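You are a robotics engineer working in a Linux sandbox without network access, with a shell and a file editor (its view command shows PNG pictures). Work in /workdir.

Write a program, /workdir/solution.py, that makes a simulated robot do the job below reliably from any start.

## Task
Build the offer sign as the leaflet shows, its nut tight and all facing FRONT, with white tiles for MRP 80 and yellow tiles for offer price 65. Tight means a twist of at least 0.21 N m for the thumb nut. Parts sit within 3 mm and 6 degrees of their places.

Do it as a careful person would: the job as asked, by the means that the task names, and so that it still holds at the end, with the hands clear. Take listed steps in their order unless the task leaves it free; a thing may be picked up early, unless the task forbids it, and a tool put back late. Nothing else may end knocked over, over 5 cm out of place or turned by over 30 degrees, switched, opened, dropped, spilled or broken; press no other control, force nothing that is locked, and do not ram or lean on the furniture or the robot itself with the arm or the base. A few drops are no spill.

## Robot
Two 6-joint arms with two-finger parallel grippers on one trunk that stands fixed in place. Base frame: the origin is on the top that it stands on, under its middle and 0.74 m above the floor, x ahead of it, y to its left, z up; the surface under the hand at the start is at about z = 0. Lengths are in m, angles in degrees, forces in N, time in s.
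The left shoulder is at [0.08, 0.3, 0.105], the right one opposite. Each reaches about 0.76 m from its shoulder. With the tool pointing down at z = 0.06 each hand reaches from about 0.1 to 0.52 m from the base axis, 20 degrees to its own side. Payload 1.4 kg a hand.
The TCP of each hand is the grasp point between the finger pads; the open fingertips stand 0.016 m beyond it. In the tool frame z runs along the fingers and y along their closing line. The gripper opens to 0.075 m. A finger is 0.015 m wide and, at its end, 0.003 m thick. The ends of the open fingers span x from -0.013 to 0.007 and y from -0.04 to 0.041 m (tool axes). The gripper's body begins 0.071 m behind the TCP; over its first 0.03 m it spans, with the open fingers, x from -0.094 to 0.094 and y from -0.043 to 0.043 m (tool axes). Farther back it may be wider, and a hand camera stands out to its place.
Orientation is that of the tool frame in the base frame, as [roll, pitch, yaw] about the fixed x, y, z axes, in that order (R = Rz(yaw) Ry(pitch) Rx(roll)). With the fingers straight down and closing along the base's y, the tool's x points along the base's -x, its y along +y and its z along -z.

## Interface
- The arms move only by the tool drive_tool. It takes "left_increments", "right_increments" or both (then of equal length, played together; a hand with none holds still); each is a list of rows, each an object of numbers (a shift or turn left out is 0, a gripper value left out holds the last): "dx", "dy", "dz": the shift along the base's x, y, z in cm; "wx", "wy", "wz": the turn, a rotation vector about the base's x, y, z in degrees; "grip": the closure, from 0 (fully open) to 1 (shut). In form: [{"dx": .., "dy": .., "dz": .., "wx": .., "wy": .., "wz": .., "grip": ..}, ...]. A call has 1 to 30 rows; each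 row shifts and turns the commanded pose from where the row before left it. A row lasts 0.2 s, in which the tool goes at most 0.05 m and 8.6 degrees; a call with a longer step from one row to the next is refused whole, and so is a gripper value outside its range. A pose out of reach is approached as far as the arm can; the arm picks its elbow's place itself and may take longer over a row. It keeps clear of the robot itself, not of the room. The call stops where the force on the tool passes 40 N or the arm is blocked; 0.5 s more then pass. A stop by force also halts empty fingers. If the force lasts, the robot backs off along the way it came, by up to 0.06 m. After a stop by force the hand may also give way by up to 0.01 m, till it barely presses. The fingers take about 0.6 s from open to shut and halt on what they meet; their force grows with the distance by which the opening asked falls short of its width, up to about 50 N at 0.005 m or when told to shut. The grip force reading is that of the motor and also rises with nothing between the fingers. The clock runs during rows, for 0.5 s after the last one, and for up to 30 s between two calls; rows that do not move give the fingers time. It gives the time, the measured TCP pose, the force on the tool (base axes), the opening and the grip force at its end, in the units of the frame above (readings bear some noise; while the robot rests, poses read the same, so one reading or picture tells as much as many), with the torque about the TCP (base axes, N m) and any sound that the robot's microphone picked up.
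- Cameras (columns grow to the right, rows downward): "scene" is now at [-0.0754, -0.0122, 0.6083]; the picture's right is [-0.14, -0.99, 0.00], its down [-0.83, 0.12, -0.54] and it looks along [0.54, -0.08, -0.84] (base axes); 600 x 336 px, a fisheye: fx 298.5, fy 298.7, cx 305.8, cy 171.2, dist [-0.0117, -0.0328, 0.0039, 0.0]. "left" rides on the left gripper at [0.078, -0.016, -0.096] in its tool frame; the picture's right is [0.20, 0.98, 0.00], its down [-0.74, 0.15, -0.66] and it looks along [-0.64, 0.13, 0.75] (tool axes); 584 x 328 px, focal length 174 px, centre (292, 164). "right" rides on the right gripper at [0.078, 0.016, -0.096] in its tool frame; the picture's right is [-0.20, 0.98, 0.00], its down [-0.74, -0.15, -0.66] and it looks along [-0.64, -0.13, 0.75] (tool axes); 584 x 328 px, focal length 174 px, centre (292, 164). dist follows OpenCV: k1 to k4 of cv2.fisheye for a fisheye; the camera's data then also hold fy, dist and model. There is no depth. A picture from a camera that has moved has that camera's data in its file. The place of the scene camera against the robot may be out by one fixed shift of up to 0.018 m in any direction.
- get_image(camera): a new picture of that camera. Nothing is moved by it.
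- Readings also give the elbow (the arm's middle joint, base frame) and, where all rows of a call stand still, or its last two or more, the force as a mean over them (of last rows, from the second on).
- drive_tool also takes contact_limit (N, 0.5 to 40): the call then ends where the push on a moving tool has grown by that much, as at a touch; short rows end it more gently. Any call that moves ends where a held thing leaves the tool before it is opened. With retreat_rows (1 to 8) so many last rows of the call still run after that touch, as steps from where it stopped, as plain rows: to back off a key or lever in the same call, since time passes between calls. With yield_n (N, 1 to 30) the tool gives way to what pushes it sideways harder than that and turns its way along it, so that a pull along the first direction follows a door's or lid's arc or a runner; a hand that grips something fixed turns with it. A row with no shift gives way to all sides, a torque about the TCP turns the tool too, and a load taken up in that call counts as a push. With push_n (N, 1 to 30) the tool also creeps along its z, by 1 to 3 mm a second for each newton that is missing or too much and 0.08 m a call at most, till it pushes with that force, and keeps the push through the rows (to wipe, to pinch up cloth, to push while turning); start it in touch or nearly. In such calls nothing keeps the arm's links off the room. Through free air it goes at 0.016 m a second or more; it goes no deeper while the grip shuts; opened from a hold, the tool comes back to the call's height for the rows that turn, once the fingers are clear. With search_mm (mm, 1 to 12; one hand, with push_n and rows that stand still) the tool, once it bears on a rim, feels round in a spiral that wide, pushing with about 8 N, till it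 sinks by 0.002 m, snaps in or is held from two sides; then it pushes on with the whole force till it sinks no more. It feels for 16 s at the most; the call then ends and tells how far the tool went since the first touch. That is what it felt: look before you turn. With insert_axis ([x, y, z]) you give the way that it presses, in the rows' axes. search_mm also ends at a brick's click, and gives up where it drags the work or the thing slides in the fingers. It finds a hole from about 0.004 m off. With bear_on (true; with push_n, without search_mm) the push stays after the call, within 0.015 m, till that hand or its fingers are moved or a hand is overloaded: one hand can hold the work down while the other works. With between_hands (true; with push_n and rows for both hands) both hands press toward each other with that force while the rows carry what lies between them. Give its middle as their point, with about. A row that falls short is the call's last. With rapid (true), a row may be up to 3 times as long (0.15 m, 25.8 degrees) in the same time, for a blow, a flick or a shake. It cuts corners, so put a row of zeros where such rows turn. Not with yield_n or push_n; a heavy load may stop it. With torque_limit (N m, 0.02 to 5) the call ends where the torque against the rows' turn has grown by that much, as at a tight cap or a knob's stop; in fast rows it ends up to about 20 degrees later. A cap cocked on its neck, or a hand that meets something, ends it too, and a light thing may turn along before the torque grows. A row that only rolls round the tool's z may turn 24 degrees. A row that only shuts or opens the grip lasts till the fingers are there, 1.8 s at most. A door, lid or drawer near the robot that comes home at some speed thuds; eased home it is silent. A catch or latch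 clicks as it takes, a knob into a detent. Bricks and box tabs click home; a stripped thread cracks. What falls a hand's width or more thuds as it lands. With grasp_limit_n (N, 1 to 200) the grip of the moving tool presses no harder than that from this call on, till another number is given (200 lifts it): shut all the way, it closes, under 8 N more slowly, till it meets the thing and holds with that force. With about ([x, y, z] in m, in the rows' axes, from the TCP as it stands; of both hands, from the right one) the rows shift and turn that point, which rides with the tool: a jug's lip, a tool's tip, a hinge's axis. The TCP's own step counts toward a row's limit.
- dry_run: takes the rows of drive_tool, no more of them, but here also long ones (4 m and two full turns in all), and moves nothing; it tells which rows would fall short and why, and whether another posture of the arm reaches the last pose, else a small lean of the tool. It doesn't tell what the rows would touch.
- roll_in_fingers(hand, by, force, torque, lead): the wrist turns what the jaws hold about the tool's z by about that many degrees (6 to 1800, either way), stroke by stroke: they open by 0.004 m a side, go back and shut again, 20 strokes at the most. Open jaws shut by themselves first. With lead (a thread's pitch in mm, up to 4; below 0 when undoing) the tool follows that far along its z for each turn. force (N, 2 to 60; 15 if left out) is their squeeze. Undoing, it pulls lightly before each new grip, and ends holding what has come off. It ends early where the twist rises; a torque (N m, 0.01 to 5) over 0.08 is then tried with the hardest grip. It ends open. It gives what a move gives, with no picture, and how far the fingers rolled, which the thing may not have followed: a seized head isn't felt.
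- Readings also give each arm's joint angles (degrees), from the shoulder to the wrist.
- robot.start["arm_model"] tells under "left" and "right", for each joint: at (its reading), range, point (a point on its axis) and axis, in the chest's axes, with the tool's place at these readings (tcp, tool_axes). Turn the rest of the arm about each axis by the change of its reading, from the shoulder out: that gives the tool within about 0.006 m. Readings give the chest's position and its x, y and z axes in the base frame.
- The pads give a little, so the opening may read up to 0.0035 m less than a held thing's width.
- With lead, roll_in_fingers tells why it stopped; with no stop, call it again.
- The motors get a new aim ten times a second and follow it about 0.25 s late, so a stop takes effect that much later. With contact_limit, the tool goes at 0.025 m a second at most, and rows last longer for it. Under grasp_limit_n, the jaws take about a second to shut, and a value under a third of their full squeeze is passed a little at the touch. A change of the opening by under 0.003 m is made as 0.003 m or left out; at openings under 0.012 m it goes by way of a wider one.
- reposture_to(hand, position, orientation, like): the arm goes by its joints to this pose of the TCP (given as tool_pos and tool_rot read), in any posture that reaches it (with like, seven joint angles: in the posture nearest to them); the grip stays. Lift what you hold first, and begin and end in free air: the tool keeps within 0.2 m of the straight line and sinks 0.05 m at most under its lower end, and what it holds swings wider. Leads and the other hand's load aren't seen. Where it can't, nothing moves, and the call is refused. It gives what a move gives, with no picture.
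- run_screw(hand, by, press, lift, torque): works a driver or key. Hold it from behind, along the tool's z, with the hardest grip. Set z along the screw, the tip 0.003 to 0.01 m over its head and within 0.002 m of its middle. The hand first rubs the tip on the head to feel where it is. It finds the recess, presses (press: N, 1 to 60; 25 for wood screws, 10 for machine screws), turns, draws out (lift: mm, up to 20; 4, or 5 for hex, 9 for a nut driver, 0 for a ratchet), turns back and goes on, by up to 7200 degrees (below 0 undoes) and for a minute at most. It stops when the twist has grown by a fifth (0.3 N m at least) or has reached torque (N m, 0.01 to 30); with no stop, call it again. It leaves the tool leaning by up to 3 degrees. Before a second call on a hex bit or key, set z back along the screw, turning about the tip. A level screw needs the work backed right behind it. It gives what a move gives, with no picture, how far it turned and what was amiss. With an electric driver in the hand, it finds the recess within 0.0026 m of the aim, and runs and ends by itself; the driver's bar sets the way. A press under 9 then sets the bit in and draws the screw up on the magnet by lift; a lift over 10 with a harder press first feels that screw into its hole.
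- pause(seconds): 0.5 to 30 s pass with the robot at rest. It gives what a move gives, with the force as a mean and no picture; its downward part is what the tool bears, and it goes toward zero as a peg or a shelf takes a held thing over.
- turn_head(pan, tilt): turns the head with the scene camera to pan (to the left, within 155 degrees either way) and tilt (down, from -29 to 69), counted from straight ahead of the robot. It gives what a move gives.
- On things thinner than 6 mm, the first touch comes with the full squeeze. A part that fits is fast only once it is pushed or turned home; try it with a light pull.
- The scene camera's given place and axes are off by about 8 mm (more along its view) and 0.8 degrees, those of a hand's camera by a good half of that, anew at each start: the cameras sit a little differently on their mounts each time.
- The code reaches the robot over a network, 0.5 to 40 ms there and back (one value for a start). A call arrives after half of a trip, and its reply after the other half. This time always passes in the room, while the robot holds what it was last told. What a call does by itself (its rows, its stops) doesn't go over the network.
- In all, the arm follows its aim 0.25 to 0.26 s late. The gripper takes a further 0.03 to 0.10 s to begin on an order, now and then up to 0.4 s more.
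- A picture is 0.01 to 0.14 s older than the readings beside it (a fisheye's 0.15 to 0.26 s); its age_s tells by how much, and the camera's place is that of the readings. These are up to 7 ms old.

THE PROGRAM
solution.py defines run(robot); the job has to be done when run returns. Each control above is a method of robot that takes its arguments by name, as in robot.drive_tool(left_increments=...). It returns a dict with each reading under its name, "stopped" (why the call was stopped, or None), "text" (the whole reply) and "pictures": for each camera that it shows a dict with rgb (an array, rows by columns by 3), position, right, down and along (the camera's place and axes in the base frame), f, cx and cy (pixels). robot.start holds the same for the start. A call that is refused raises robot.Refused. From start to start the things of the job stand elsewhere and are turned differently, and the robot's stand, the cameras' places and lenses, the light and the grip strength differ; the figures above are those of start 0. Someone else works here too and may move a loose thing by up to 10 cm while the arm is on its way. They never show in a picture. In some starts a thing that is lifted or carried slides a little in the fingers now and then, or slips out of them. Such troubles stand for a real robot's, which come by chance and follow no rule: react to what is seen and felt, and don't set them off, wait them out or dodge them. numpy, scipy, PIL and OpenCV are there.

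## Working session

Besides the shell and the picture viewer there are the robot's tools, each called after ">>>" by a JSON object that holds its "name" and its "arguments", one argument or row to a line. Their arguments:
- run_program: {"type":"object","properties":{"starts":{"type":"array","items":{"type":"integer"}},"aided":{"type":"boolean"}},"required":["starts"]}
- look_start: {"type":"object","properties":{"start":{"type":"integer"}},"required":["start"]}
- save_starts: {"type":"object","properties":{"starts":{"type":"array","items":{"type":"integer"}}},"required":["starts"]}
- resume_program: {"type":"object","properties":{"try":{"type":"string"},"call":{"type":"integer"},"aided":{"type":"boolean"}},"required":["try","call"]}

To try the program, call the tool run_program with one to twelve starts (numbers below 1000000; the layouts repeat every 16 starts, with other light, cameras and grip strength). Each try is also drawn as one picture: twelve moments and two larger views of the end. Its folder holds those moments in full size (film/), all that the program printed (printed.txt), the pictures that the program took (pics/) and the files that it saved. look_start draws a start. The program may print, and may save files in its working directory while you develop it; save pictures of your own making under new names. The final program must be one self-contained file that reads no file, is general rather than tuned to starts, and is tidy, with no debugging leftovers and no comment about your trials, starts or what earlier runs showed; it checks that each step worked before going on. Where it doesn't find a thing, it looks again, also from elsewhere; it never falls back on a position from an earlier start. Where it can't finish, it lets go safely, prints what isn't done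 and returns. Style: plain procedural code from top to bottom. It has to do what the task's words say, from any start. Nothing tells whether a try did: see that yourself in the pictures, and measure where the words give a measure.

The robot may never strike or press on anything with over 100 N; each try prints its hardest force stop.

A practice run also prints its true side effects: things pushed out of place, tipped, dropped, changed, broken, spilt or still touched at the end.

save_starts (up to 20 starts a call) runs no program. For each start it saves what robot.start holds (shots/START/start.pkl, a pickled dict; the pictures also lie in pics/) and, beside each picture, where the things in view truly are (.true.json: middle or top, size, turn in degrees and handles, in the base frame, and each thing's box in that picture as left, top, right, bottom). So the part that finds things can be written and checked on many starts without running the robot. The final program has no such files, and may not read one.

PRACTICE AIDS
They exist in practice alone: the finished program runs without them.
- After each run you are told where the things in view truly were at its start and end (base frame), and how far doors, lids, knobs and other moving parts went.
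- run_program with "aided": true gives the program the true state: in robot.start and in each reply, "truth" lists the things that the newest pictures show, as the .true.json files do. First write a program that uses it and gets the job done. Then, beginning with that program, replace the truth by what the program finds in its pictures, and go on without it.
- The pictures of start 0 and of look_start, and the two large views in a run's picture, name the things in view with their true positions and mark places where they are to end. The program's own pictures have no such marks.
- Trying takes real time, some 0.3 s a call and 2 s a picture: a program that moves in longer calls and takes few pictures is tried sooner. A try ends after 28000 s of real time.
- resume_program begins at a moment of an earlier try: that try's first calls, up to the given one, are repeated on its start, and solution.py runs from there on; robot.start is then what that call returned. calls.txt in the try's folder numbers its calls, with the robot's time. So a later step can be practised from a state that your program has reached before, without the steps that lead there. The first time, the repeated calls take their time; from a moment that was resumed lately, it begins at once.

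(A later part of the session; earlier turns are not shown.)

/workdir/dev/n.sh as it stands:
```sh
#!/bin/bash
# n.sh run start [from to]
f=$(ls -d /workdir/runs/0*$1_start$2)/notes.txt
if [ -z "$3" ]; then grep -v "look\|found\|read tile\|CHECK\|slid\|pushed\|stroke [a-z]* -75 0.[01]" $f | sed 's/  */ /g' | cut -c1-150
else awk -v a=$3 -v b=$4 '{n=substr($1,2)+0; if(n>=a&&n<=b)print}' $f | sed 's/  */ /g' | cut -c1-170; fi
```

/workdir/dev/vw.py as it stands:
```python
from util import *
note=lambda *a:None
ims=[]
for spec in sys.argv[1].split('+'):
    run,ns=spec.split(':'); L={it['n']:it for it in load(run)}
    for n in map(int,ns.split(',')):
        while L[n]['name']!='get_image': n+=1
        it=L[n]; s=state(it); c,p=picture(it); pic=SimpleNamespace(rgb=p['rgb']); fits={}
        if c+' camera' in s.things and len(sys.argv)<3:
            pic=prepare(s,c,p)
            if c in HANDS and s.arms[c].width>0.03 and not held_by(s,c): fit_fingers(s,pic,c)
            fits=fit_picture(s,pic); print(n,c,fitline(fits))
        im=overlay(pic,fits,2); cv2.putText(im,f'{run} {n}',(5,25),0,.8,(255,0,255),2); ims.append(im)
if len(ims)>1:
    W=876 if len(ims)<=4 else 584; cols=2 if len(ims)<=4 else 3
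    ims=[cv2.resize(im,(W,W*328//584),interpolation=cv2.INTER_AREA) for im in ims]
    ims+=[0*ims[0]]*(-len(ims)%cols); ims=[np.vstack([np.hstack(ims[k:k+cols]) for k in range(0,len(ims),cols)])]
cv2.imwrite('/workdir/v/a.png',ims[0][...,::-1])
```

>>> {"name": "run_program", "arguments": {
  "starts": [6,37,39,44,45,46,47,48,49,50,51,52],
  "aided": true
}}

```text
start 6: the program ran to its end; ended at 1191 s after 774 calls; force stops 0; side effects: none; picture: runs/032_start6/film.png
truly, at the start (base frame, m): sign foot middle [0.286, 0.032, 0.068], turned -171.0 degrees; sign column middle [0.382, 0.36, 0.035], turned 127.0 degrees; price rail middle [0.283, -0.069, 0.017], turned -180.0 degrees; zero tile middle [0.19, -0.14, 0.037], turned -90.0 degrees; eight tile middle [0.19, -0.24, 0.037], turned -90.0 degrees; five tile middle [0.26, -0.14, 0.037], turned -90.0 degrees; six tile middle [0.26, -0.19, 0.037], turned -90.0 degrees; header board middle [0.285, 0.278, 0.071], turned 0.0 degrees; thumb nut middle [0.232, 0.19, 0.008], turned -90.0 degrees; seven tile middle [0.26, -0.24, 0.037], turned -90.0 degrees; flush block carton middle [0.399, 0.51, 0.035], turned -88.0 degrees; rose soap carton middle [0.321, 0.51, 0.043], turned -93.0 degrees; three tile middle [0.19, -0.19, 0.037], turned -90.0 degrees; oats carton middle [0.295, -0.525, 0.02], turned -87.0 degrees; moth ball carton middle [0.243, 0.51, 0.037], turned -89.0 degrees; salt carton middle [0.195, -0.525, 0.018], turned -94.0 degrees
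truly, at the end (base frame, m): sign foot middle [0.159, 0.036, 0.068], turned -54.0 degrees; sign column middle [0.159, 0.035, 0.051], turned 34.0 degrees; price rail middle [0.159, 0.036, 0.103], turned -54.0 degrees; zero tile middle [0.129, 0.079, 0.135], turned -54.0 degrees; eight tile middle [0.104, 0.113, 0.135], turned -54.0 degrees; five tile middle [0.214, -0.04, 0.135], turned -54.0 degrees; six tile middle [0.19, -0.006, 0.135], turned -54.0 degrees; header board middle [0.159, 0.036, 0.169], turned -54.0 degrees; thumb nut middle [0.159, 0.036, 0.128], turned -151.0 degrees; rose soap carton middle [0.321, 0.51, 0.043], turned -93.0 degrees; flush block carton middle [0.399, 0.51, 0.035], turned -88.0 degrees; moth ball carton middle [0.243, 0.51, 0.037], turned -89.0 degrees; oats carton middle [0.295, -0.525, 0.02], turned -87.0 degrees; rose soap carton middle [0.321, 0.605, 0.043], turned -88.0 degrees; flush block carton middle [0.399, 0.605, 0.035], turned -92.0 degrees; salt carton middle [0.195, -0.525, 0.018], turned -94.0 degrees
truly, parts that move: brown carton left top flap turns from 90 (shut) to 0 (open) degrees: 0 at the start, 0 to 0 on the way, 0 at the end; brown carton left wall turns from 90 (shut) to 0 (open) degrees: 2 at the start, 2 to 2 on the way, 2 at the end

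start 37: the program ran to its end; ended at 1401 s after 881 calls; force stops 1, the hardest at 40 N; side effects: none; picture: runs/032_start37/film.png
truly, at the start (base frame, m): sign foot middle [0.349, -0.065, 0.068], turned 176.0 degrees; sign column middle [0.349, 0.051, 0.035], turned 30.0 degrees; price rail middle [0.142, -0.099, 0.017], turned 107.0 degrees; zero tile middle [0.24, -0.19, 0.037], turned -90.0 degrees; eight tile middle [0.24, -0.29, 0.037], turned -90.0 degrees; five tile middle [0.31, -0.19, 0.037], turned -90.0 degrees; six tile middle [0.31, -0.24, 0.037], turned -90.0 degrees; header board middle [0.335, 0.222, 0.071], turned 0.0 degrees; thumb nut middle [0.244, 0.073, 0.008], turned 46.0 degrees; seven tile middle [0.31, -0.29, 0.037], turned -90.0 degrees; three tile middle [0.24, -0.24, 0.037], turned -90.0 degrees; rose soap carton middle [0.371, 0.46, 0.043], turned -93.0 degrees; flush block carton middle [0.449, 0.46, 0.035], turned -88.0 degrees; moth ball carton middle [0.293, 0.46, 0.037], turned -89.0 degrees; air freshener carton middle [0.215, 0.46, 0.039], turned -86.0 degrees; rose soap carton middle [0.371, 0.555, 0.043], turned -88.0 degrees
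truly, at the end (base frame, m): sign foot middle [0.19, -0.023, 0.068], turned -52.0 degrees; sign column middle [0.189, -0.023, 0.051], turned -134.0 degrees; price rail middle [0.19, -0.024, 0.103], turned -52.0 degrees; zero tile middle [0.158, 0.017, 0.135], turned -52.0 degrees; eight tile middle [0.133, 0.051, 0.135], turned -52.0 degrees; five tile middle [0.248, -0.098, 0.135], turned -52.0 degrees; six tile middle [0.222, -0.065, 0.135], turned -52.0 degrees; header board middle [0.19, -0.025, 0.169], turned -52.0 degrees; thumb nut middle [0.19, -0.023, 0.128], turned -10.0 degrees; rose soap carton middle [0.371, 0.46, 0.043], turned -93.0 degrees; moth ball carton middle [0.293, 0.46, 0.037], turned -89.0 degrees; rose soap carton middle [0.371, 0.555, 0.043], turned -88.0 degrees; moth ball carton middle [0.293, 0.555, 0.037], turned -93.0 degrees; air freshener carton middle [0.215, 0.46, 0.039], turned -86.0 degrees; flush block carton middle [0.449, 0.46, 0.035], turned -88.0 degrees; oats carton middle [0.345, -0.575, 0.02], turned -87.0 degrees
truly, parts that move: brown carton left top flap turns from 90 (shut) to 0 (open) degrees: 0 at the start, 0 to 0 on the way, 0 at the end

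start 39: the program ran to its end; ended at 1365 s after 834 calls; force stops 0; side effects: none; picture: runs/032_start39/film.png
truly, at the start (base frame, m): sign foot middle [0.166, 0.052, 0.068], turned 90.0 degrees; sign column middle [0.382, -0.04, 0.035], turned -171.0 degrees; price rail middle [0.438, 0.038, 0.017], turned 92.0 degrees; zero tile middle [0.19, -0.14, 0.037], turned -90.0 degrees; eight tile middle [0.19, -0.24, 0.037], turned -90.0 degrees; five tile middle [0.26, -0.14, 0.037], turned -90.0 degrees; six tile middle [0.26, -0.19, 0.037], turned -90.0 degrees; header board middle [0.285, 0.278, 0.071], turned 0.0 degrees; thumb nut middle [0.287, 0.078, 0.008], turned -7.0 degrees; seven tile middle [0.26, -0.24, 0.037], turned -90.0 degrees; flush block carton middle [0.399, 0.51, 0.035], turned -88.0 degrees; rose soap carton middle [0.321, 0.51, 0.043], turned -93.0 degrees; three tile middle [0.19, -0.19, 0.037], turned -90.0 degrees; oats carton middle [0.295, -0.525, 0.02], turned -87.0 degrees; moth ball carton middle [0.243, 0.51, 0.037], turned -89.0 degrees; leaflet middle [0.571, -0.059, 0.133], turned -90.0 degrees
truly, at the end (base frame, m): sign foot middle [0.18, 0.037, 0.068], turned -20.0 degrees; sign column middle [0.18, 0.036, 0.051], turned 170.0 degrees; price rail middle [0.18, 0.037, 0.103], turned -20.0 degrees; zero tile middle [0.132, 0.055, 0.135], turned -21.0 degrees; eight tile middle [0.092, 0.07, 0.135], turned -20.0 degrees; five tile middle [0.268, 0.005, 0.135], turned -20.0 degrees; six tile middle [0.229, 0.02, 0.135], turned -20.0 degrees; header board middle [0.181, 0.038, 0.169], turned -20.0 degrees; thumb nut middle [0.18, 0.037, 0.128], turned -100.0 degrees; rose soap carton middle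 [0.321, 0.51, 0.043], turned -93.0 degrees; flush block carton middle [0.399, 0.51, 0.035], turned -88.0 degrees; moth ball carton middle [0.243, 0.51, 0.037], turned -89.0 degrees; oats carton middle [0.295, -0.525, 0.02], turned -87.0 degrees; rose soap carton middle [0.321, 0.605, 0.043], turned -88.0 degrees; flush block carton middle [0.399, 0.605, 0.035], turned -92.0 degrees; salt carton middle [0.195, -0.525, 0.018], turned -94.0 degrees
truly, parts that move: brown carton left wall turns from 90 (shut) to 0 (open) degrees: 2 at the start, 2 to 2 on the way, 2 at the end; brown carton left top flap turns from 90 (shut) to 0 (open) degrees: 0 at the start, 0 to 0 on the way, 0 at the end

start 44: the program ran to its end; ended at 1462 s after 963 calls; force stops 0; side effects: none; picture: runs/032_start44/film.png
truly, at the start (base frame, m): sign foot middle [0.21, 0.082, 0.068], turned 142.0 degrees; sign column middle [0.265, -0.113, 0.035], turned -36.0 degrees; price rail middle [0.464, -0.178, 0.017], turned 110.0 degrees; zero tile middle [0.29, -0.19, 0.037], turned -90.0 degrees; eight tile middle [0.29, -0.29, 0.037], turned -90.0 degrees; five tile middle [0.36, -0.19, 0.037], turned -90.0 degrees; six tile middle [0.36, -0.24, 0.037], turned -90.0 degrees; header board middle [0.385, 0.222, 0.071], turned 0.0 degrees; thumb nut middle [0.367, 0.073, 0.008], turned -118.0 degrees; seven tile middle [0.36, -0.29, 0.037], turned -90.0 degrees; three tile middle [0.29, -0.24, 0.037], turned -90.0 degrees; rose soap carton middle [0.421, 0.46, 0.043], turned -93.0 degrees; moth ball carton middle [0.343, 0.46, 0.037], turned -89.0 degrees; flush block carton middle [0.499, 0.46, 0.035], turned -88.0 degrees; air freshener carton middle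 [0.265, 0.46, 0.039], turned -86.0 degrees; rose soap carton middle [0.421, 0.555, 0.043], turned -88.0 degrees
truly, at the end (base frame, m): sign foot middle [0.205, -0.047, 0.068], turned -78.0 degrees; sign column middle [0.205, -0.048, 0.051], turned -160.0 degrees; price rail middle [0.205, -0.046, 0.103], turned -78.0 degrees; zero tile middle [0.195, 0.005, 0.135], turned -78.0 degrees; eight tile middle [0.186, 0.046, 0.135], turned -78.0 degrees; five tile middle [0.225, -0.138, 0.135], turned -78.0 degrees; six tile middle [0.217, -0.097, 0.135], turned -77.0 degrees; header board middle [0.205, -0.046, 0.169], turned -78.0 degrees; thumb nut middle [0.205, -0.047, 0.128], turned 137.0 degrees; moth ball carton middle [0.343, 0.46, 0.037], turned -89.0 degrees; air freshener carton middle [0.265, 0.46, 0.039], turned -86.0 degrees; rose soap carton middle [0.421, 0.46, 0.043], turned -93.0 degrees; moth ball carton middle [0.343, 0.555, 0.037], turned -93.0 degrees; air freshener carton middle [0.265, 0.555, 0.039], turned -89.0 degrees; rose soap carton middle [0.421, 0.555, 0.043], turned -88.0 degrees; salt carton middle [0.295, -0.575, 0.018], turned -94.0 degrees
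truly, parts that move: brown carton left wall turns from 90 (shut) to 0 (open) degrees: 2 at the start, 2 to 2 on the way, 2 at the end; brown carton left top flap turns from 90 (shut) to 0 (open) degrees: 0 at the start, 0 to 0 on the way, 0 at the end
Setback: the nut doesn't show where it was
Setback: something has been moved

start 45: the program ran to its end; ended at 1348 s after 911 calls; force stops 0; side effects: none; picture: runs/032_start45/film.png
truly, at the start (base frame, m): sign foot middle [0.21, 0.008, 0.068], turned -59.0 degrees; sign column middle [0.455, 0.366, 0.035], turned -69.0 degrees; price rail middle [0.485, -0.129, 0.017], turned -92.0 degrees; zero tile middle [0.29, -0.14, 0.037], turned -90.0 degrees; eight tile middle [0.29, -0.24, 0.037], turned -90.0 degrees; five tile middle [0.36, -0.14, 0.037], turned -90.0 degrees; six tile middle [0.36, -0.19, 0.037], turned -90.0 degrees; header board middle [0.385, 0.275, 0.071], turned 0.0 degrees; thumb nut middle [0.399, 0.13, 0.008], turned 32.0 degrees; seven tile middle [0.36, -0.24, 0.037], turned -90.0 degrees; three tile middle [0.29, -0.19, 0.037], turned -90.0 degrees; rose soap carton middle [0.421, 0.51, 0.043], turned -93.0 degrees; moth ball carton middle [0.343, 0.51, 0.037], turned -89.0 degrees; oats carton middle [0.395, -0.525, 0.02], turned -87.0 degrees; flush block carton middle [0.499, 0.51, 0.035], turned -88.0 degrees; air freshener carton middle [0.265, 0.51, 0.039], turned -86.0 degrees
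truly, at the end (base frame, m): sign foot middle [0.167, 0.037, 0.068], turned -51.0 degrees; sign column middle [0.167, 0.037, 0.051], turned -142.0 degrees; price rail middle [0.167, 0.038, 0.103], turned -51.0 degrees; zero tile middle [0.134, 0.078, 0.135], turned -51.0 degrees; eight tile middle [0.109, 0.111, 0.135], turned -51.0 degrees; five tile middle [0.226, -0.037, 0.135], turned -51.0 degrees; six tile middle [0.2, -0.004, 0.135], turned -52.0 degrees; header board middle [0.168, 0.037, 0.169], turned -51.0 degrees; thumb nut middle [0.167, 0.037, 0.128], turned -103.0 degrees; moth ball carton middle [0.343, 0.51, 0.037], turned -89.0 degrees; air freshener carton middle [0.265, 0.51, 0.039], turned -86.0 degrees; rose soap carton middle [0.421, 0.51, 0.043], turned -93.0 degrees; moth ball carton middle [0.343, 0.605, 0.037], turned -93.0 degrees; salt carton middle [0.295, -0.525, 0.018], turned -94.0 degrees; oats carton middle [0.395, -0.525, 0.02], turned -87.0 degrees; rose soap carton middle [0.421, 0.605, 0.043], turned -88.0 degrees
truly, parts that move: brown carton left wall turns from 90 (shut) to 0 (open) degrees: 2 at the start, 2 to 2 on the way, 2 at the end; brown carton left top flap turns from 90 (shut) to 0 (open) degrees: 0 at the start, 0 to 0 on the way, 0 at the end; brown carton left bottom flap turns from 90 (shut) to 0 (open) degrees: 0 at the start, 0 to 0 on the way, 0 at the end
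Setback: the rail slipped out
Setback: the header doesn't sit right

start 46: the program ran to its end; ended at 1229 s after 799 calls; force stops 0; side effects: none; picture: runs/032_start46/film.png
truly, at the start (base frame, m): sign foot middle [0.342, -0.166, 0.068], turned 14.0 degrees; sign column middle [0.25, -0.051, 0.035], turned 130.0 degrees; price rail middle [0.176, -0.196, 0.017], turned -94.0 degrees; zero tile middle [0.29, -0.29, 0.037], turned -90.0 degrees; eight tile middle [0.29, -0.39, 0.037], turned -90.0 degrees; five tile middle [0.36, -0.29, 0.037], turned -90.0 degrees; six tile middle [0.36, -0.34, 0.037], turned -90.0 degrees; header board middle [0.385, 0.125, 0.071], turned 0.0 degrees; thumb nut middle [0.319, 0.024, 0.008], turned -134.0 degrees; rose soap carton middle [0.421, 0.36, 0.043], turned -93.0 degrees; moth ball carton middle [0.343, 0.36, 0.037], turned -89.0 degrees; seven tile middle [0.36, -0.39, 0.037], turned -90.0 degrees; three tile middle [0.29, -0.34, 0.037], turned -90.0 degrees; flush block carton middle [0.499, 0.36, 0.035], turned -88.0 degrees; air freshener carton middle [0.265, 0.36, 0.039], turned -86.0 degrees; rose soap carton middle [0.421, 0.455, 0.043], turned -88.0 degrees
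truly, at the end (base frame, m): sign foot middle [0.287, -0.108, 0.068], turned -81.0 degrees; sign column middle [0.288, -0.108, 0.051], turned 110.0 degrees; price rail middle [0.288, -0.107, 0.103], turned -81.0 degrees; zero tile middle [0.279, -0.055, 0.135], turned -81.0 degrees; eight tile middle [0.274, -0.014, 0.135], turned -81.0 degrees; five tile middle [0.302, -0.2, 0.135], turned -81.0 degrees; six tile middle [0.296, -0.158, 0.135], turned -81.0 degrees; header board middle [0.287, -0.107, 0.169], turned -81.0 degrees; thumb nut middle [0.287, -0.108, 0.128], turned 143.0 degrees; moth ball carton middle [0.343, 0.455, 0.037], turned -93.0 degrees; rose soap carton middle [0.421, 0.455, 0.043], turned -88.0 degrees; air freshener carton middle [0.265, 0.455, 0.039], turned -89.0 degrees; seven tile middle [0.36, -0.39, 0.037], turned -90.0 degrees; moth ball carton middle [0.343, 0.36, 0.037], turned -89.0 degrees; rose soap carton middle [0.421, 0.36, 0.043], turned -93.0 degrees; air freshener carton middle [0.265, 0.36, 0.039], turned -86.0 degrees
Setback: something has been moved

start 47: the program ran to its end; ended at 1114 s after 737 calls; force stops 0; side effects: none; picture: runs/032_start47/film.png
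truly, at the start (base frame, m): sign foot middle [0.279, -0.18, 0.068], turned -78.0 degrees; sign column middle [0.238, 0.014, 0.035], turned 146.0 degrees; price rail middle [0.433, -0.106, 0.017], turned 99.0 degrees; zero tile middle [0.29, -0.34, 0.037], turned -90.0 degrees; eight tile middle [0.29, -0.44, 0.037], turned -90.0 degrees; five tile middle [0.36, -0.34, 0.037], turned -90.0 degrees; six tile middle [0.36, -0.39, 0.037], turned -90.0 degrees; header board middle [0.385, 0.075, 0.071], turned 0.0 degrees; thumb nut middle [0.332, -0.022, 0.008], turned 7.0 degrees; rose soap carton middle [0.421, 0.31, 0.043], turned -93.0 degrees; moth ball carton middle [0.343, 0.31, 0.037], turned -89.0 degrees; flush block carton middle [0.499, 0.31, 0.035], turned -88.0 degrees; rose soap carton middle [0.421, 0.405, 0.043], turned -88.0 degrees; moth ball carton middle [0.343, 0.405, 0.037], turned -93.0 degrees; air freshener carton middle [0.265, 0.31, 0.039], turned -86.0 degrees; three tile middle [0.29, -0.39, 0.037], turned -90.0 degrees
truly, at the end (base frame, m): sign foot middle [0.308, -0.168, 0.068], turned 17.0 degrees; sign column middle [0.307, -0.168, 0.051], turned 118.0 degrees; price rail middle [0.308, -0.167, 0.103], turned 16.0 degrees; zero tile middle [0.257, -0.182, 0.135], turned 16.0 degrees; eight tile middle [0.218, -0.194, 0.135], turned 17.0 degrees; five tile middle [0.397, -0.141, 0.135], turned 16.0 degrees; six tile middle [0.358, -0.152, 0.135], turned 16.0 degrees; header board middle [0.308, -0.167, 0.169], turned 16.0 degrees; thumb nut middle [0.308, -0.168, 0.128], turned -4.0 degrees; seven tile middle [0.36, -0.44, 0.037], turned -90.0 degrees; three tile middle [0.29, -0.39, 0.037], turned -90.0 degrees; moth ball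 carton middle [0.343, 0.405, 0.037], turned -93.0 degrees; air freshener carton middle [0.265, 0.405, 0.039], turned -89.0 degrees; rose soap carton middle [0.421, 0.405, 0.043], turned -88.0 degrees; moth ball carton middle [0.343, 0.31, 0.037], turned -89.0 degrees; air freshener carton middle [0.265, 0.31, 0.039], turned -86.0 degrees

start 48: the program ran to its end; ended at 1050 s after 676 calls; force stops 0; side effects: none; picture: runs/032_start48/film.png
truly, at the start (base frame, m): sign foot middle [0.274, -0.118, 0.068], turned -17.0 degrees; sign column middle [0.416, 0.25, 0.035], turned -88.0 degrees; price rail middle [0.453, -0.142, 0.017], turned 114.0 degrees; zero tile middle [0.29, -0.29, 0.037], turned -90.0 degrees; eight tile middle [0.29, -0.39, 0.037], turned -90.0 degrees; five tile middle [0.36, -0.29, 0.037], turned -90.0 degrees; six tile middle [0.36, -0.34, 0.037], turned -90.0 degrees; header board middle [0.385, 0.125, 0.071], turned 0.0 degrees; thumb nut middle [0.319, 0.044, 0.008], turned 93.0 degrees; rose soap carton middle [0.421, 0.36, 0.043], turned -93.0 degrees; moth ball carton middle [0.343, 0.36, 0.037], turned -89.0 degrees; seven tile middle [0.36, -0.39, 0.037], turned -90.0 degrees; three tile middle [0.29, -0.34, 0.037], turned -90.0 degrees; flush block carton middle [0.499, 0.36, 0.035], turned -88.0 degrees; air freshener carton middle [0.265, 0.36, 0.039], turned -86.0 degrees; rose soap carton middle [0.421, 0.455, 0.043], turned -88.0 degrees
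truly, at the end (base frame, m): sign foot middle [0.221, -0.106, 0.068], turned -99.0 degrees; sign column middle [0.222, -0.106, 0.051], turned -164.0 degrees; price rail middle [0.221, -0.106, 0.103], turned -100.0 degrees; zero tile middle [0.229, -0.054, 0.135], turned -100.0 degrees; eight tile middle [0.236, -0.012, 0.135], turned -100.0 degrees; five tile middle [0.206, -0.198, 0.135], turned -100.0 degrees; six tile middle [0.212, -0.157, 0.135], turned -100.0 degrees; header board middle [0.221, -0.106, 0.169], turned -99.0 degrees; thumb nut middle [0.221, -0.106, 0.128], turned -105.0 degrees; moth ball carton middle [0.343, 0.455, 0.037], turned -93.0 degrees; air freshener carton middle [0.265, 0.455, 0.039], turned -89.0 degrees; rose soap carton middle [0.421, 0.455, 0.043], turned -88.0 degrees; seven tile middle [0.36, -0.39, 0.037], turned -90.0 degrees; moth ball carton middle [0.343, 0.36, 0.037], turned -89.0 degrees; air freshener carton middle [0.265, 0.36, 0.039], turned -86.0 degrees; rose soap carton middle [0.421, 0.36, 0.043], turned -93.0 degrees

start 49: the program ran to its end; ended at 951 s after 609 calls; force stops 0; side effects: none; picture: runs/032_start49/film.png
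truly, at the start (base frame, m): sign foot middle [0.305, -0.068, 0.068], turned -108.0 degrees; sign column middle [0.139, 0.004, 0.035], turned -60.0 degrees; price rail middle [0.415, -0.065, 0.017], turned -89.0 degrees; zero tile middle [0.24, -0.24, 0.037], turned -90.0 degrees; eight tile middle [0.24, -0.34, 0.037], turned -90.0 degrees; five tile middle [0.31, -0.24, 0.037], turned -90.0 degrees; six tile middle [0.31, -0.29, 0.037], turned -90.0 degrees; header board middle [0.335, 0.175, 0.071], turned 0.0 degrees; thumb nut middle [0.187, 0.066, 0.008], turned 92.0 degrees; seven tile middle [0.31, -0.34, 0.037], turned -90.0 degrees; rose soap carton middle [0.371, 0.41, 0.043], turned -93.0 degrees; flush block carton middle [0.449, 0.41, 0.035], turned -88.0 degrees; moth ball carton middle [0.293, 0.41, 0.037], turned -89.0 degrees; three tile middle [0.24, -0.29, 0.037], turned -90.0 degrees; rose soap carton middle [0.371, 0.505, 0.043], turned -88.0 degrees; air freshener carton middle [0.215, 0.41, 0.039], turned -86.0 degrees
truly, at the end (base frame, m): sign foot middle [0.213, -0.057, 0.068], turned -109.0 degrees; sign column middle [0.213, -0.056, 0.051], turned -79.0 degrees; price rail middle [0.213, -0.058, 0.103], turned -110.0 degrees; zero tile middle [0.231, -0.009, 0.135], turned -109.0 degrees; eight tile middle [0.245, 0.031, 0.135], turned -110.0 degrees; five tile middle [0.182, -0.146, 0.135], turned -109.0 degrees; six tile middle [0.196, -0.106, 0.135], turned -109.0 degrees; header board middle [0.214, -0.058, 0.169], turned -110.0 degrees; thumb nut middle [0.213, -0.057, 0.128], turned 48.0 degrees; rose soap carton middle [0.371, 0.505, 0.043], turned -88.0 degrees; rose soap carton middle [0.371, 0.41, 0.043], turned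 -93.0 degrees; moth ball carton middle [0.293, 0.505, 0.037], turned -93.0 degrees; moth ball carton middle [0.293, 0.41, 0.037], turned -89.0 degrees; seven tile middle [0.31, -0.34, 0.037], turned -90.0 degrees; flush block carton middle [0.449, 0.505, 0.035], turned -92.0 degrees; air freshener carton middle [0.215, 0.505, 0.039], turned -89.0 degrees

start 50: the program ran to its end; ended at 379 s after 249 calls; force stops 0; side effects: none; picture: runs/032_start50/film.png
truly, at the start (base frame, m): sign foot middle [0.148, -0.109, 0.068], turned 173.0 degrees; sign column middle [0.248, 0.017, 0.035], turned 75.0 degrees; price rail middle [0.432, -0.182, 0.017], turned -60.0 degrees; zero tile middle [0.24, -0.24, 0.037], turned -90.0 degrees; eight tile middle [0.24, -0.34, 0.037], turned -90.0 degrees; five tile middle [0.31, -0.24, 0.037], turned -90.0 degrees; six tile middle [0.31, -0.29, 0.037], turned -90.0 degrees; header board middle [0.335, 0.175, 0.071], turned 0.0 degrees; thumb nut middle [0.225, 0.076, 0.008], turned -129.0 degrees; seven tile middle [0.31, -0.34, 0.037], turned -90.0 degrees; rose soap carton middle [0.371, 0.41, 0.043], turned -93.0 degrees; flush block carton middle [0.449, 0.41, 0.035], turned -88.0 degrees; moth ball carton middle [0.293, 0.41, 0.037], turned -89.0 degrees; three tile middle [0.24, -0.29, 0.037], turned -90.0 degrees; rose soap carton middle [0.371, 0.505, 0.043], turned -88.0 degrees; air freshener carton middle [0.215, 0.41, 0.039], turned -86.0 degrees
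truly, at the end (base frame, m): sign foot middle [0.144, -0.101, 0.068], turned -124.0 degrees; sign column middle [0.188, 0.001, 0.012], turned 85.0 degrees; price rail middle [0.432, -0.182, 0.017], turned -60.0 degrees; zero tile middle [0.24, -0.24, 0.037], turned -90.0 degrees; eight tile middle [0.24, -0.34, 0.037], turned -90.0 degrees; five tile middle [0.31, -0.24, 0.037], turned -90.0 degrees; six tile middle [0.31, -0.29, 0.037], turned -90.0 degrees; header board middle [0.335, 0.175, 0.071], turned 0.0 degrees; thumb nut middle [0.225, 0.076, 0.008], turned -129.0 degrees; rose soap carton middle [0.371, 0.505, 0.043], turned -88.0 degrees; rose soap carton middle [0.371, 0.41, 0.043], turned -93.0 degrees; moth ball carton middle [0.293, 0.505, 0.037], turned -93.0 degrees; moth ball carton middle [0.293, 0.41, 0.037], turned -89.0 degrees; air freshener carton middle [0.215, 0.505, 0.039], turned -89.0 degrees; air freshener carton middle [0.215, 0.41, 0.039], turned -86.0 degrees; flush block carton middle [0.449, 0.505, 0.035], turned -92.0 degrees
Setback: the column slipped out
Setback: the column doesn't show where it was
Setback: the column doesn't show where it was
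Setback: the column doesn't show where it was
Setback: the column doesn't show where it was
Setback: the column doesn't show where it was
Setback: the column doesn't show where it was
Setback: the column doesn't show where it was
Not done: mount failed

start 51: the program ran to its end; ended at 238 s after 145 calls; force stops 0; side effects: none; picture: runs/032_start51/film.png
truly, at the start (base frame, m): sign foot middle [0.165, -0.127, 0.068], turned -155.0 degrees; sign column middle [0.211, 0.199, 0.035], turned -171.0 degrees; price rail middle [0.363, -0.17, 0.017], turned -60.0 degrees; zero tile middle [0.19, -0.29, 0.037], turned -90.0 degrees; five tile middle [0.26, -0.29, 0.037], turned -90.0 degrees; six tile middle [0.26, -0.34, 0.037], turned -90.0 degrees; header board middle [0.285, 0.125, 0.071], turned 0.0 degrees; thumb nut middle [0.204, 0.059, 0.008], turned 94.0 degrees; flush block carton middle [0.399, 0.36, 0.035], turned -88.0 degrees; rose soap carton middle [0.321, 0.36, 0.043], turned -93.0 degrees; flush block carton middle [0.399, 0.455, 0.035], turned -92.0 degrees; moth ball carton middle [0.243, 0.36, 0.037], turned -89.0 degrees; seven tile middle [0.26, -0.39, 0.037], turned -90.0 degrees; rose soap carton middle [0.321, 0.455, 0.043], turned -88.0 degrees; leaflet middle [0.569, -0.156, 0.133], turned -89.0 degrees; three tile middle [0.19, -0.34, 0.037], turned -90.0 degrees
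truly, at the end (base frame, m): sign foot middle [0.147, -0.068, 0.068], turned -163.0 degrees; sign column middle [0.211, 0.199, 0.035], turned -171.0 degrees; price rail middle [0.363, -0.17, 0.017], turned -60.0 degrees; zero tile middle [0.19, -0.29, 0.037], turned -90.0 degrees; eight tile middle [0.19, -0.39, 0.037], turned -90.0 degrees; five tile middle [0.26, -0.29, 0.037], turned -90.0 degrees; six tile middle [0.26, -0.34, 0.037], turned -90.0 degrees; header board middle [0.285, 0.125, 0.071], turned 0.0 degrees; thumb nut middle [0.204, 0.059, 0.008], turned 94.0 degrees; three tile middle [0.19, -0.34, 0.037], turned -90.0 degrees; rose soap carton middle [0.321, 0.455, 0.043], turned -88.0 degrees; flush block carton middle [0.399, 0.455, 0.035], turned -92.0 degrees; rose soap carton middle [0.321, 0.36, 0.043], turned -93.0 degrees; seven tile middle [0.26, -0.39, 0.037], turned -90.0 degrees; moth ball carton middle [0.243, 0.455, 0.037], turned -93.0 degrees; flush block carton middle [0.399, 0.36, 0.035], turned -88.0 degrees
Setback: the digits can't be read
Setback: the digits can't be read
Setback: the digits can't be read
Setback: the digits can't be read
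Setback: the digits can't be read
Setback: the digits can't be read
Setback: the digits can't be read
Setback: the digits can't be read
Not done: read_tiles failed

start 52: the program ran to its end; ended at 1218 s after 816 calls; force stops 0; side effects: none; picture: runs/032_start52/film.png
truly, at the start (base frame, m): sign foot middle [0.25, -0.135, 0.068], turned 134.0 degrees; sign column middle [0.51, 0.203, 0.035], turned -158.0 degrees; price rail middle [0.474, -0.071, 0.017], turned 72.0 degrees; zero tile middle [0.29, -0.29, 0.037], turned -90.0 degrees; eight tile middle [0.29, -0.39, 0.037], turned -90.0 degrees; five tile middle [0.36, -0.29, 0.037], turned -90.0 degrees; six tile middle [0.36, -0.34, 0.037], turned -90.0 degrees; header board middle [0.385, 0.125, 0.071], turned 0.0 degrees; thumb nut middle [0.323, 0.01, 0.008], turned 81.0 degrees; rose soap carton middle [0.421, 0.36, 0.043], turned -93.0 degrees; moth ball carton middle [0.343, 0.36, 0.037], turned -89.0 degrees; seven tile middle [0.36, -0.39, 0.037], turned -90.0 degrees; three tile middle [0.29, -0.34, 0.037], turned -90.0 degrees; flush block carton middle [0.499, 0.36, 0.035], turned -88.0 degrees; air freshener carton middle [0.265, 0.36, 0.039], turned -86.0 degrees; rose soap carton middle [0.421, 0.455, 0.043], turned -88.0 degrees
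truly, at the end (base frame, m): sign foot middle [0.215, -0.105, 0.068], turned -85.0 degrees; sign column middle [0.215, -0.105, 0.051], turned 162.0 degrees; price rail middle [0.214, -0.105, 0.103], turned -85.0 degrees; zero tile middle [0.209, -0.053, 0.135], turned -85.0 degrees; eight tile middle [0.205, -0.012, 0.135], turned -85.0 degrees; five tile middle [0.223, -0.199, 0.135], turned -85.0 degrees; six tile middle [0.219, -0.157, 0.135], turned -85.0 degrees; header board middle [0.214, -0.105, 0.169], turned -85.0 degrees; thumb nut middle [0.215, -0.105, 0.128], turned 35.0 degrees; moth ball carton middle [0.343, 0.455, 0.037], turned -93.0 degrees; rose soap carton middle [0.421, 0.455, 0.043], turned -88.0 degrees; seven tile middle [0.36, -0.39, 0.037], turned -90.0 degrees; air freshener carton middle [0.265, 0.455, 0.039], turned -89.0 degrees; moth ball carton middle [0.343, 0.36, 0.037], turned -89.0 degrees; rose soap carton middle [0.421, 0.36, 0.043], turned -93.0 degrees; air freshener carton middle [0.265, 0.36, 0.039], turned -86.0 degrees
```

```bash
cd /workdir/dev; ./n.sh 32 51 1 50 | cut -c1-130 | head -50; grep -n "stopped\|Stopped" ../runs/032_start37/calls.txt | head -3; ./n.sh 32 37 | grep -v "lined\|lower\|dip\|lifted" | cut -c1-110 | head -30; python vw.py 32/51:8,24,30,36
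```

```text
#6 6s found rack 0.83 err None
#6 6s found stand 0.95 err None
#6 8s found foot 1 err [ 3.3 -12.3 0. 0.2]
#6 9s found rail 0.98 err [ 6. -11.6 -0. -179.5]
#6 10s found nut 1 err [ 4.6 -11.7 -0. -0. ]
#6 10s found column 1 err [ 4.2 -10.9 -0. 0. ]
#9 15s look left foot:0.99 rail:1.00 rack:0.79 stan:1.00 head:0.71 nut:1.00 colu:1.00 t0:0.46 t1:0.56 t2:0.94
#10 16s look scene foot:1.00 rail:0.99 rack:0.97 stan:0.91 nut:1.00 colu:1.00
#13 20s look left foot:0.99 rail:1.00 rack:0.80 stan:0.78 head:0.86 colu:1.00 t0:0.82 t1:0.71 t3:0.90 t4:0.70 t5:0.76
#14 21s look scene foot:1.00 rail:0.99 rack:0.97 stan:0.96 nut:1.00 colu:1.00
#19 30s look right foot:0.74 rail:0.09! rack:0.00! stan:0.00! head:0.19! nut:0.00! t3:0.00!
#20 34s moved foot [ -8.4 -61. 0.7 -0.1 0.1 -8.1]
#20 34s look scene foot:1.00 rail:0.71 rack:0.97 stan:0.91 nut:1.00 colu:1.00
#23 39s look right foot:0.03! rail:0.07! stan:0.00! head:0.22! nut:0.00!
#24 41s look scene foot:1.00 rail:0.93 rack:0.93 stan:0.96 nut:1.00 colu:1.00
#27 46s look scene foot:1.00 rail:0.98 rack:0.97 stan:0.91 nut:1.00 colu:1.00
#30 53s look right rail:0.10! rack:0.00! stan:0.00! head:0.20! t0:0.15! t1:0.00! t2:0.56 t3:0.03! t4:0.00! t5:0.00!
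#30 53s read tile 0 0 -0.175
#30 53s read tile 1 8 0.225
#30 53s read tile 3 5 -0.0219
#30 53s read tile 4 6 0.112
#30 53s read tile 5 8 0.135
#35 61s look right rail:0.00! rack:0.00! t1:0.00! t2:0.00! t4:0.80 t5:0.00!
#35 61s read tile 2 6 -0.0512
#35 61s read tile 4 7 0.434
#35 61s read tile 5 6 0.0181
#40 69s look right foot:0.00! rail:0.09! rack:0.08! stan:0.00! head:0.21! nut:0.00! t0:0.06! t1:0.06! t2:0.51 t3:0.02! t4:0.00! t5
#40 69s read tile 0 3 0.0857
#40 70s read tile 1 7 0.189
#40 70s read tile 2 6 0.247
#40 70s read tile 3 5 -0.0694
#40 70s read tile 4 6 0.086
#40 70s read tile 5 7 0.359
#40 70s SETBACK the digits can't be read
#45 77s look right rail:0.00! rack:0.00! stan:0.00! t0:0.00! t1:0.22! t2:0.04! t3:0.17! t4:0.27! t5:0.00!
#45 77s read tile 0 5 0.0133
#45 77s read tile 1 3 0.127
#45 77s read tile 2 3 0.0767
#45 77s read tile 3 3 0.231
#45 77s read tile 4 3 0.159
#45 77s read tile 5 6 0.0122
#50 85s look right rail:0.16! rack:0.00! stan:0.00! head:0.00! t0:0.12! t1:0.02! t2:0.15! t3:0.06! t4:0.28! t5:0.10!
#50 85s read tile 1 8 -0.0542
#50 85s read tile 2 7 -0.314
#50 85s read tile 3 7 0.158
#50 85s read tile 4 7 -0.0853
#50 85s read tile 5 0 0.0592
#37 69s rail front 1 0 0
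#39 82s site 467 [184.3 -40.2 0. 0. 0. -35.8] 4.34 9.3 ['rail', 'nut', 'column']
#39 84s site 1041 [152.6 100.1 0. 0. 0. -40.3] 4.37 6.53 ['rail', 'nut', 'column']
#39 88s PICK column left 1 [ 0. 0. 58. 0. 7. 0.]
#62 107s set down column err [-1.5 2.6 0. 0. ]
#66 113s PUSH right [ -41.7 71.4 20. -0. -0. -150. ] [ 16.4 -45. 0. 0. -0. 40. ]
#92 132s foot foot err [-2.1 1.4 0. -0.2] [-5. -1.3 -0. 0. 0. -6.2]
#95 141s PUSH right [ 47.7 -70.7 20. -0. -0. -165. ] [-16.4 45. 0. 0. -0. 40. ]
#120 161s foot foot err [-1.9 2.4 0. -0.3] [ 0.7 0.9 0. 0. -0. -5. ]
#123 168s PUSH right [-50. 71.8 20. 0. 0. 30. ] [ 16.4 -45. 0. -0. 0. 40. ]
#149 189s foot foot err [-2. 2.2 0. 0.2] [-2.2 0.9 0. 0. -0. -5.5]
#152 193s PUSH left [-52.5 72.3 20. 0. 0. 45. ] [ 5.1 -26.2 0. 0. -0. 22. ]
#170 204s foot foot err [-1.9 2.3 0.1 0.2] [ 5. 26.3 0. 0. -0. -22. ]
#173 212s PUSH left [-52.5 72.3 20. 0. 0. 45. ] [ 5.1 -26.2 0. -0. 0. 22. ]
#202 232s foot foot err [-2.4 2.1 0.1 -0.1] [-1.6 1.6 0. -0. -0. -3.3]
#205 236s PUSH right [ 44.4 -74.1 20. 0. 0. 45. ] [-5. 26. 0. 0. -0. 21.8]
#226 254s foot foot err [-1.9 1.7 0.1 -0.1] [ 0.9 3.3 -0. -0. -0. -2.7]
#229 259s site 419 [189.9 70. 0. 0. 0. -42.4] 1.37 5.35 ['nut']
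#229 260s site 62 [174.5 92.2 0. 0. 0. -43.1] 1.39 3.7 ['nut']
#229 263s PICK nut left 1 [ 0. 0. 19.5 0. 0. -45. ]
#250 280s set down nut err [-2.8 1.7 -0. -0. ]
#254 285s SLIDE right [ 0. 0. 82. 0. 0. 0.] [174.5 92.2 0.1 -0. 0. -43. ]
#282 305s foot foot err [-2.8 1.4 0. 0.3] [ 1.8 -0.8 -0. 0. -0. -10.7]
#285 312s site 154 [221.7 90.8 0. 0. 0. -53.7] 0.517 5.11 []
#285 312s site 176 [219.3 64.4 0. 0. 0. -53.7] 0.683 3.92 []
#285 315s site 150 [177.5 -32.1 0. 0. 0. -53.7] 1.41 3.11 ['rail']
#285 316s PICK rail right 1 [ 0. 0. 22.5 0. 0. 0. ]
#304 340s set down rail err [-2. 2. 0. 0.2]
#308 345s SLIDE left [ 0. 0. 82. 0. 0. -45.] [177.5 -32.1 0. -0. -0. -53.8]
#331 362s foot foot err [-1.7 1.6 0. 0.6] [ 2. -2.9 -0. 0. 0. 15.3]
9 left foot:0.99 rail:1.00 rack:0.79 stan:1.00 head:0.71 nut:1.00 colu:1.00 t0:0.46 t1:0.56 t2:0.94
24 scene foot:1.00 rail:0.93 rack:0.93 stan:0.96 head:0.80 nut:1.00 colu:1.00 t0:0.86 t1:0.77 t2:0.60 t3:0.88 t4:0.70 t5:0.86
30 right rail:0.10! rack:0.00! stan:0.00! head:0.20! t0:0.15! t1:0.00! t2:0.56 t3:0.03! t4:0.00! t5:0.00!
40 right foot:0.00! rail:0.09! rack:0.08! stan:0.00! head:0.21! nut:0.00! t0:0.06! t1:0.06! t2:0.51 t3:0.02! t4:0.00! t5:0.05!
```

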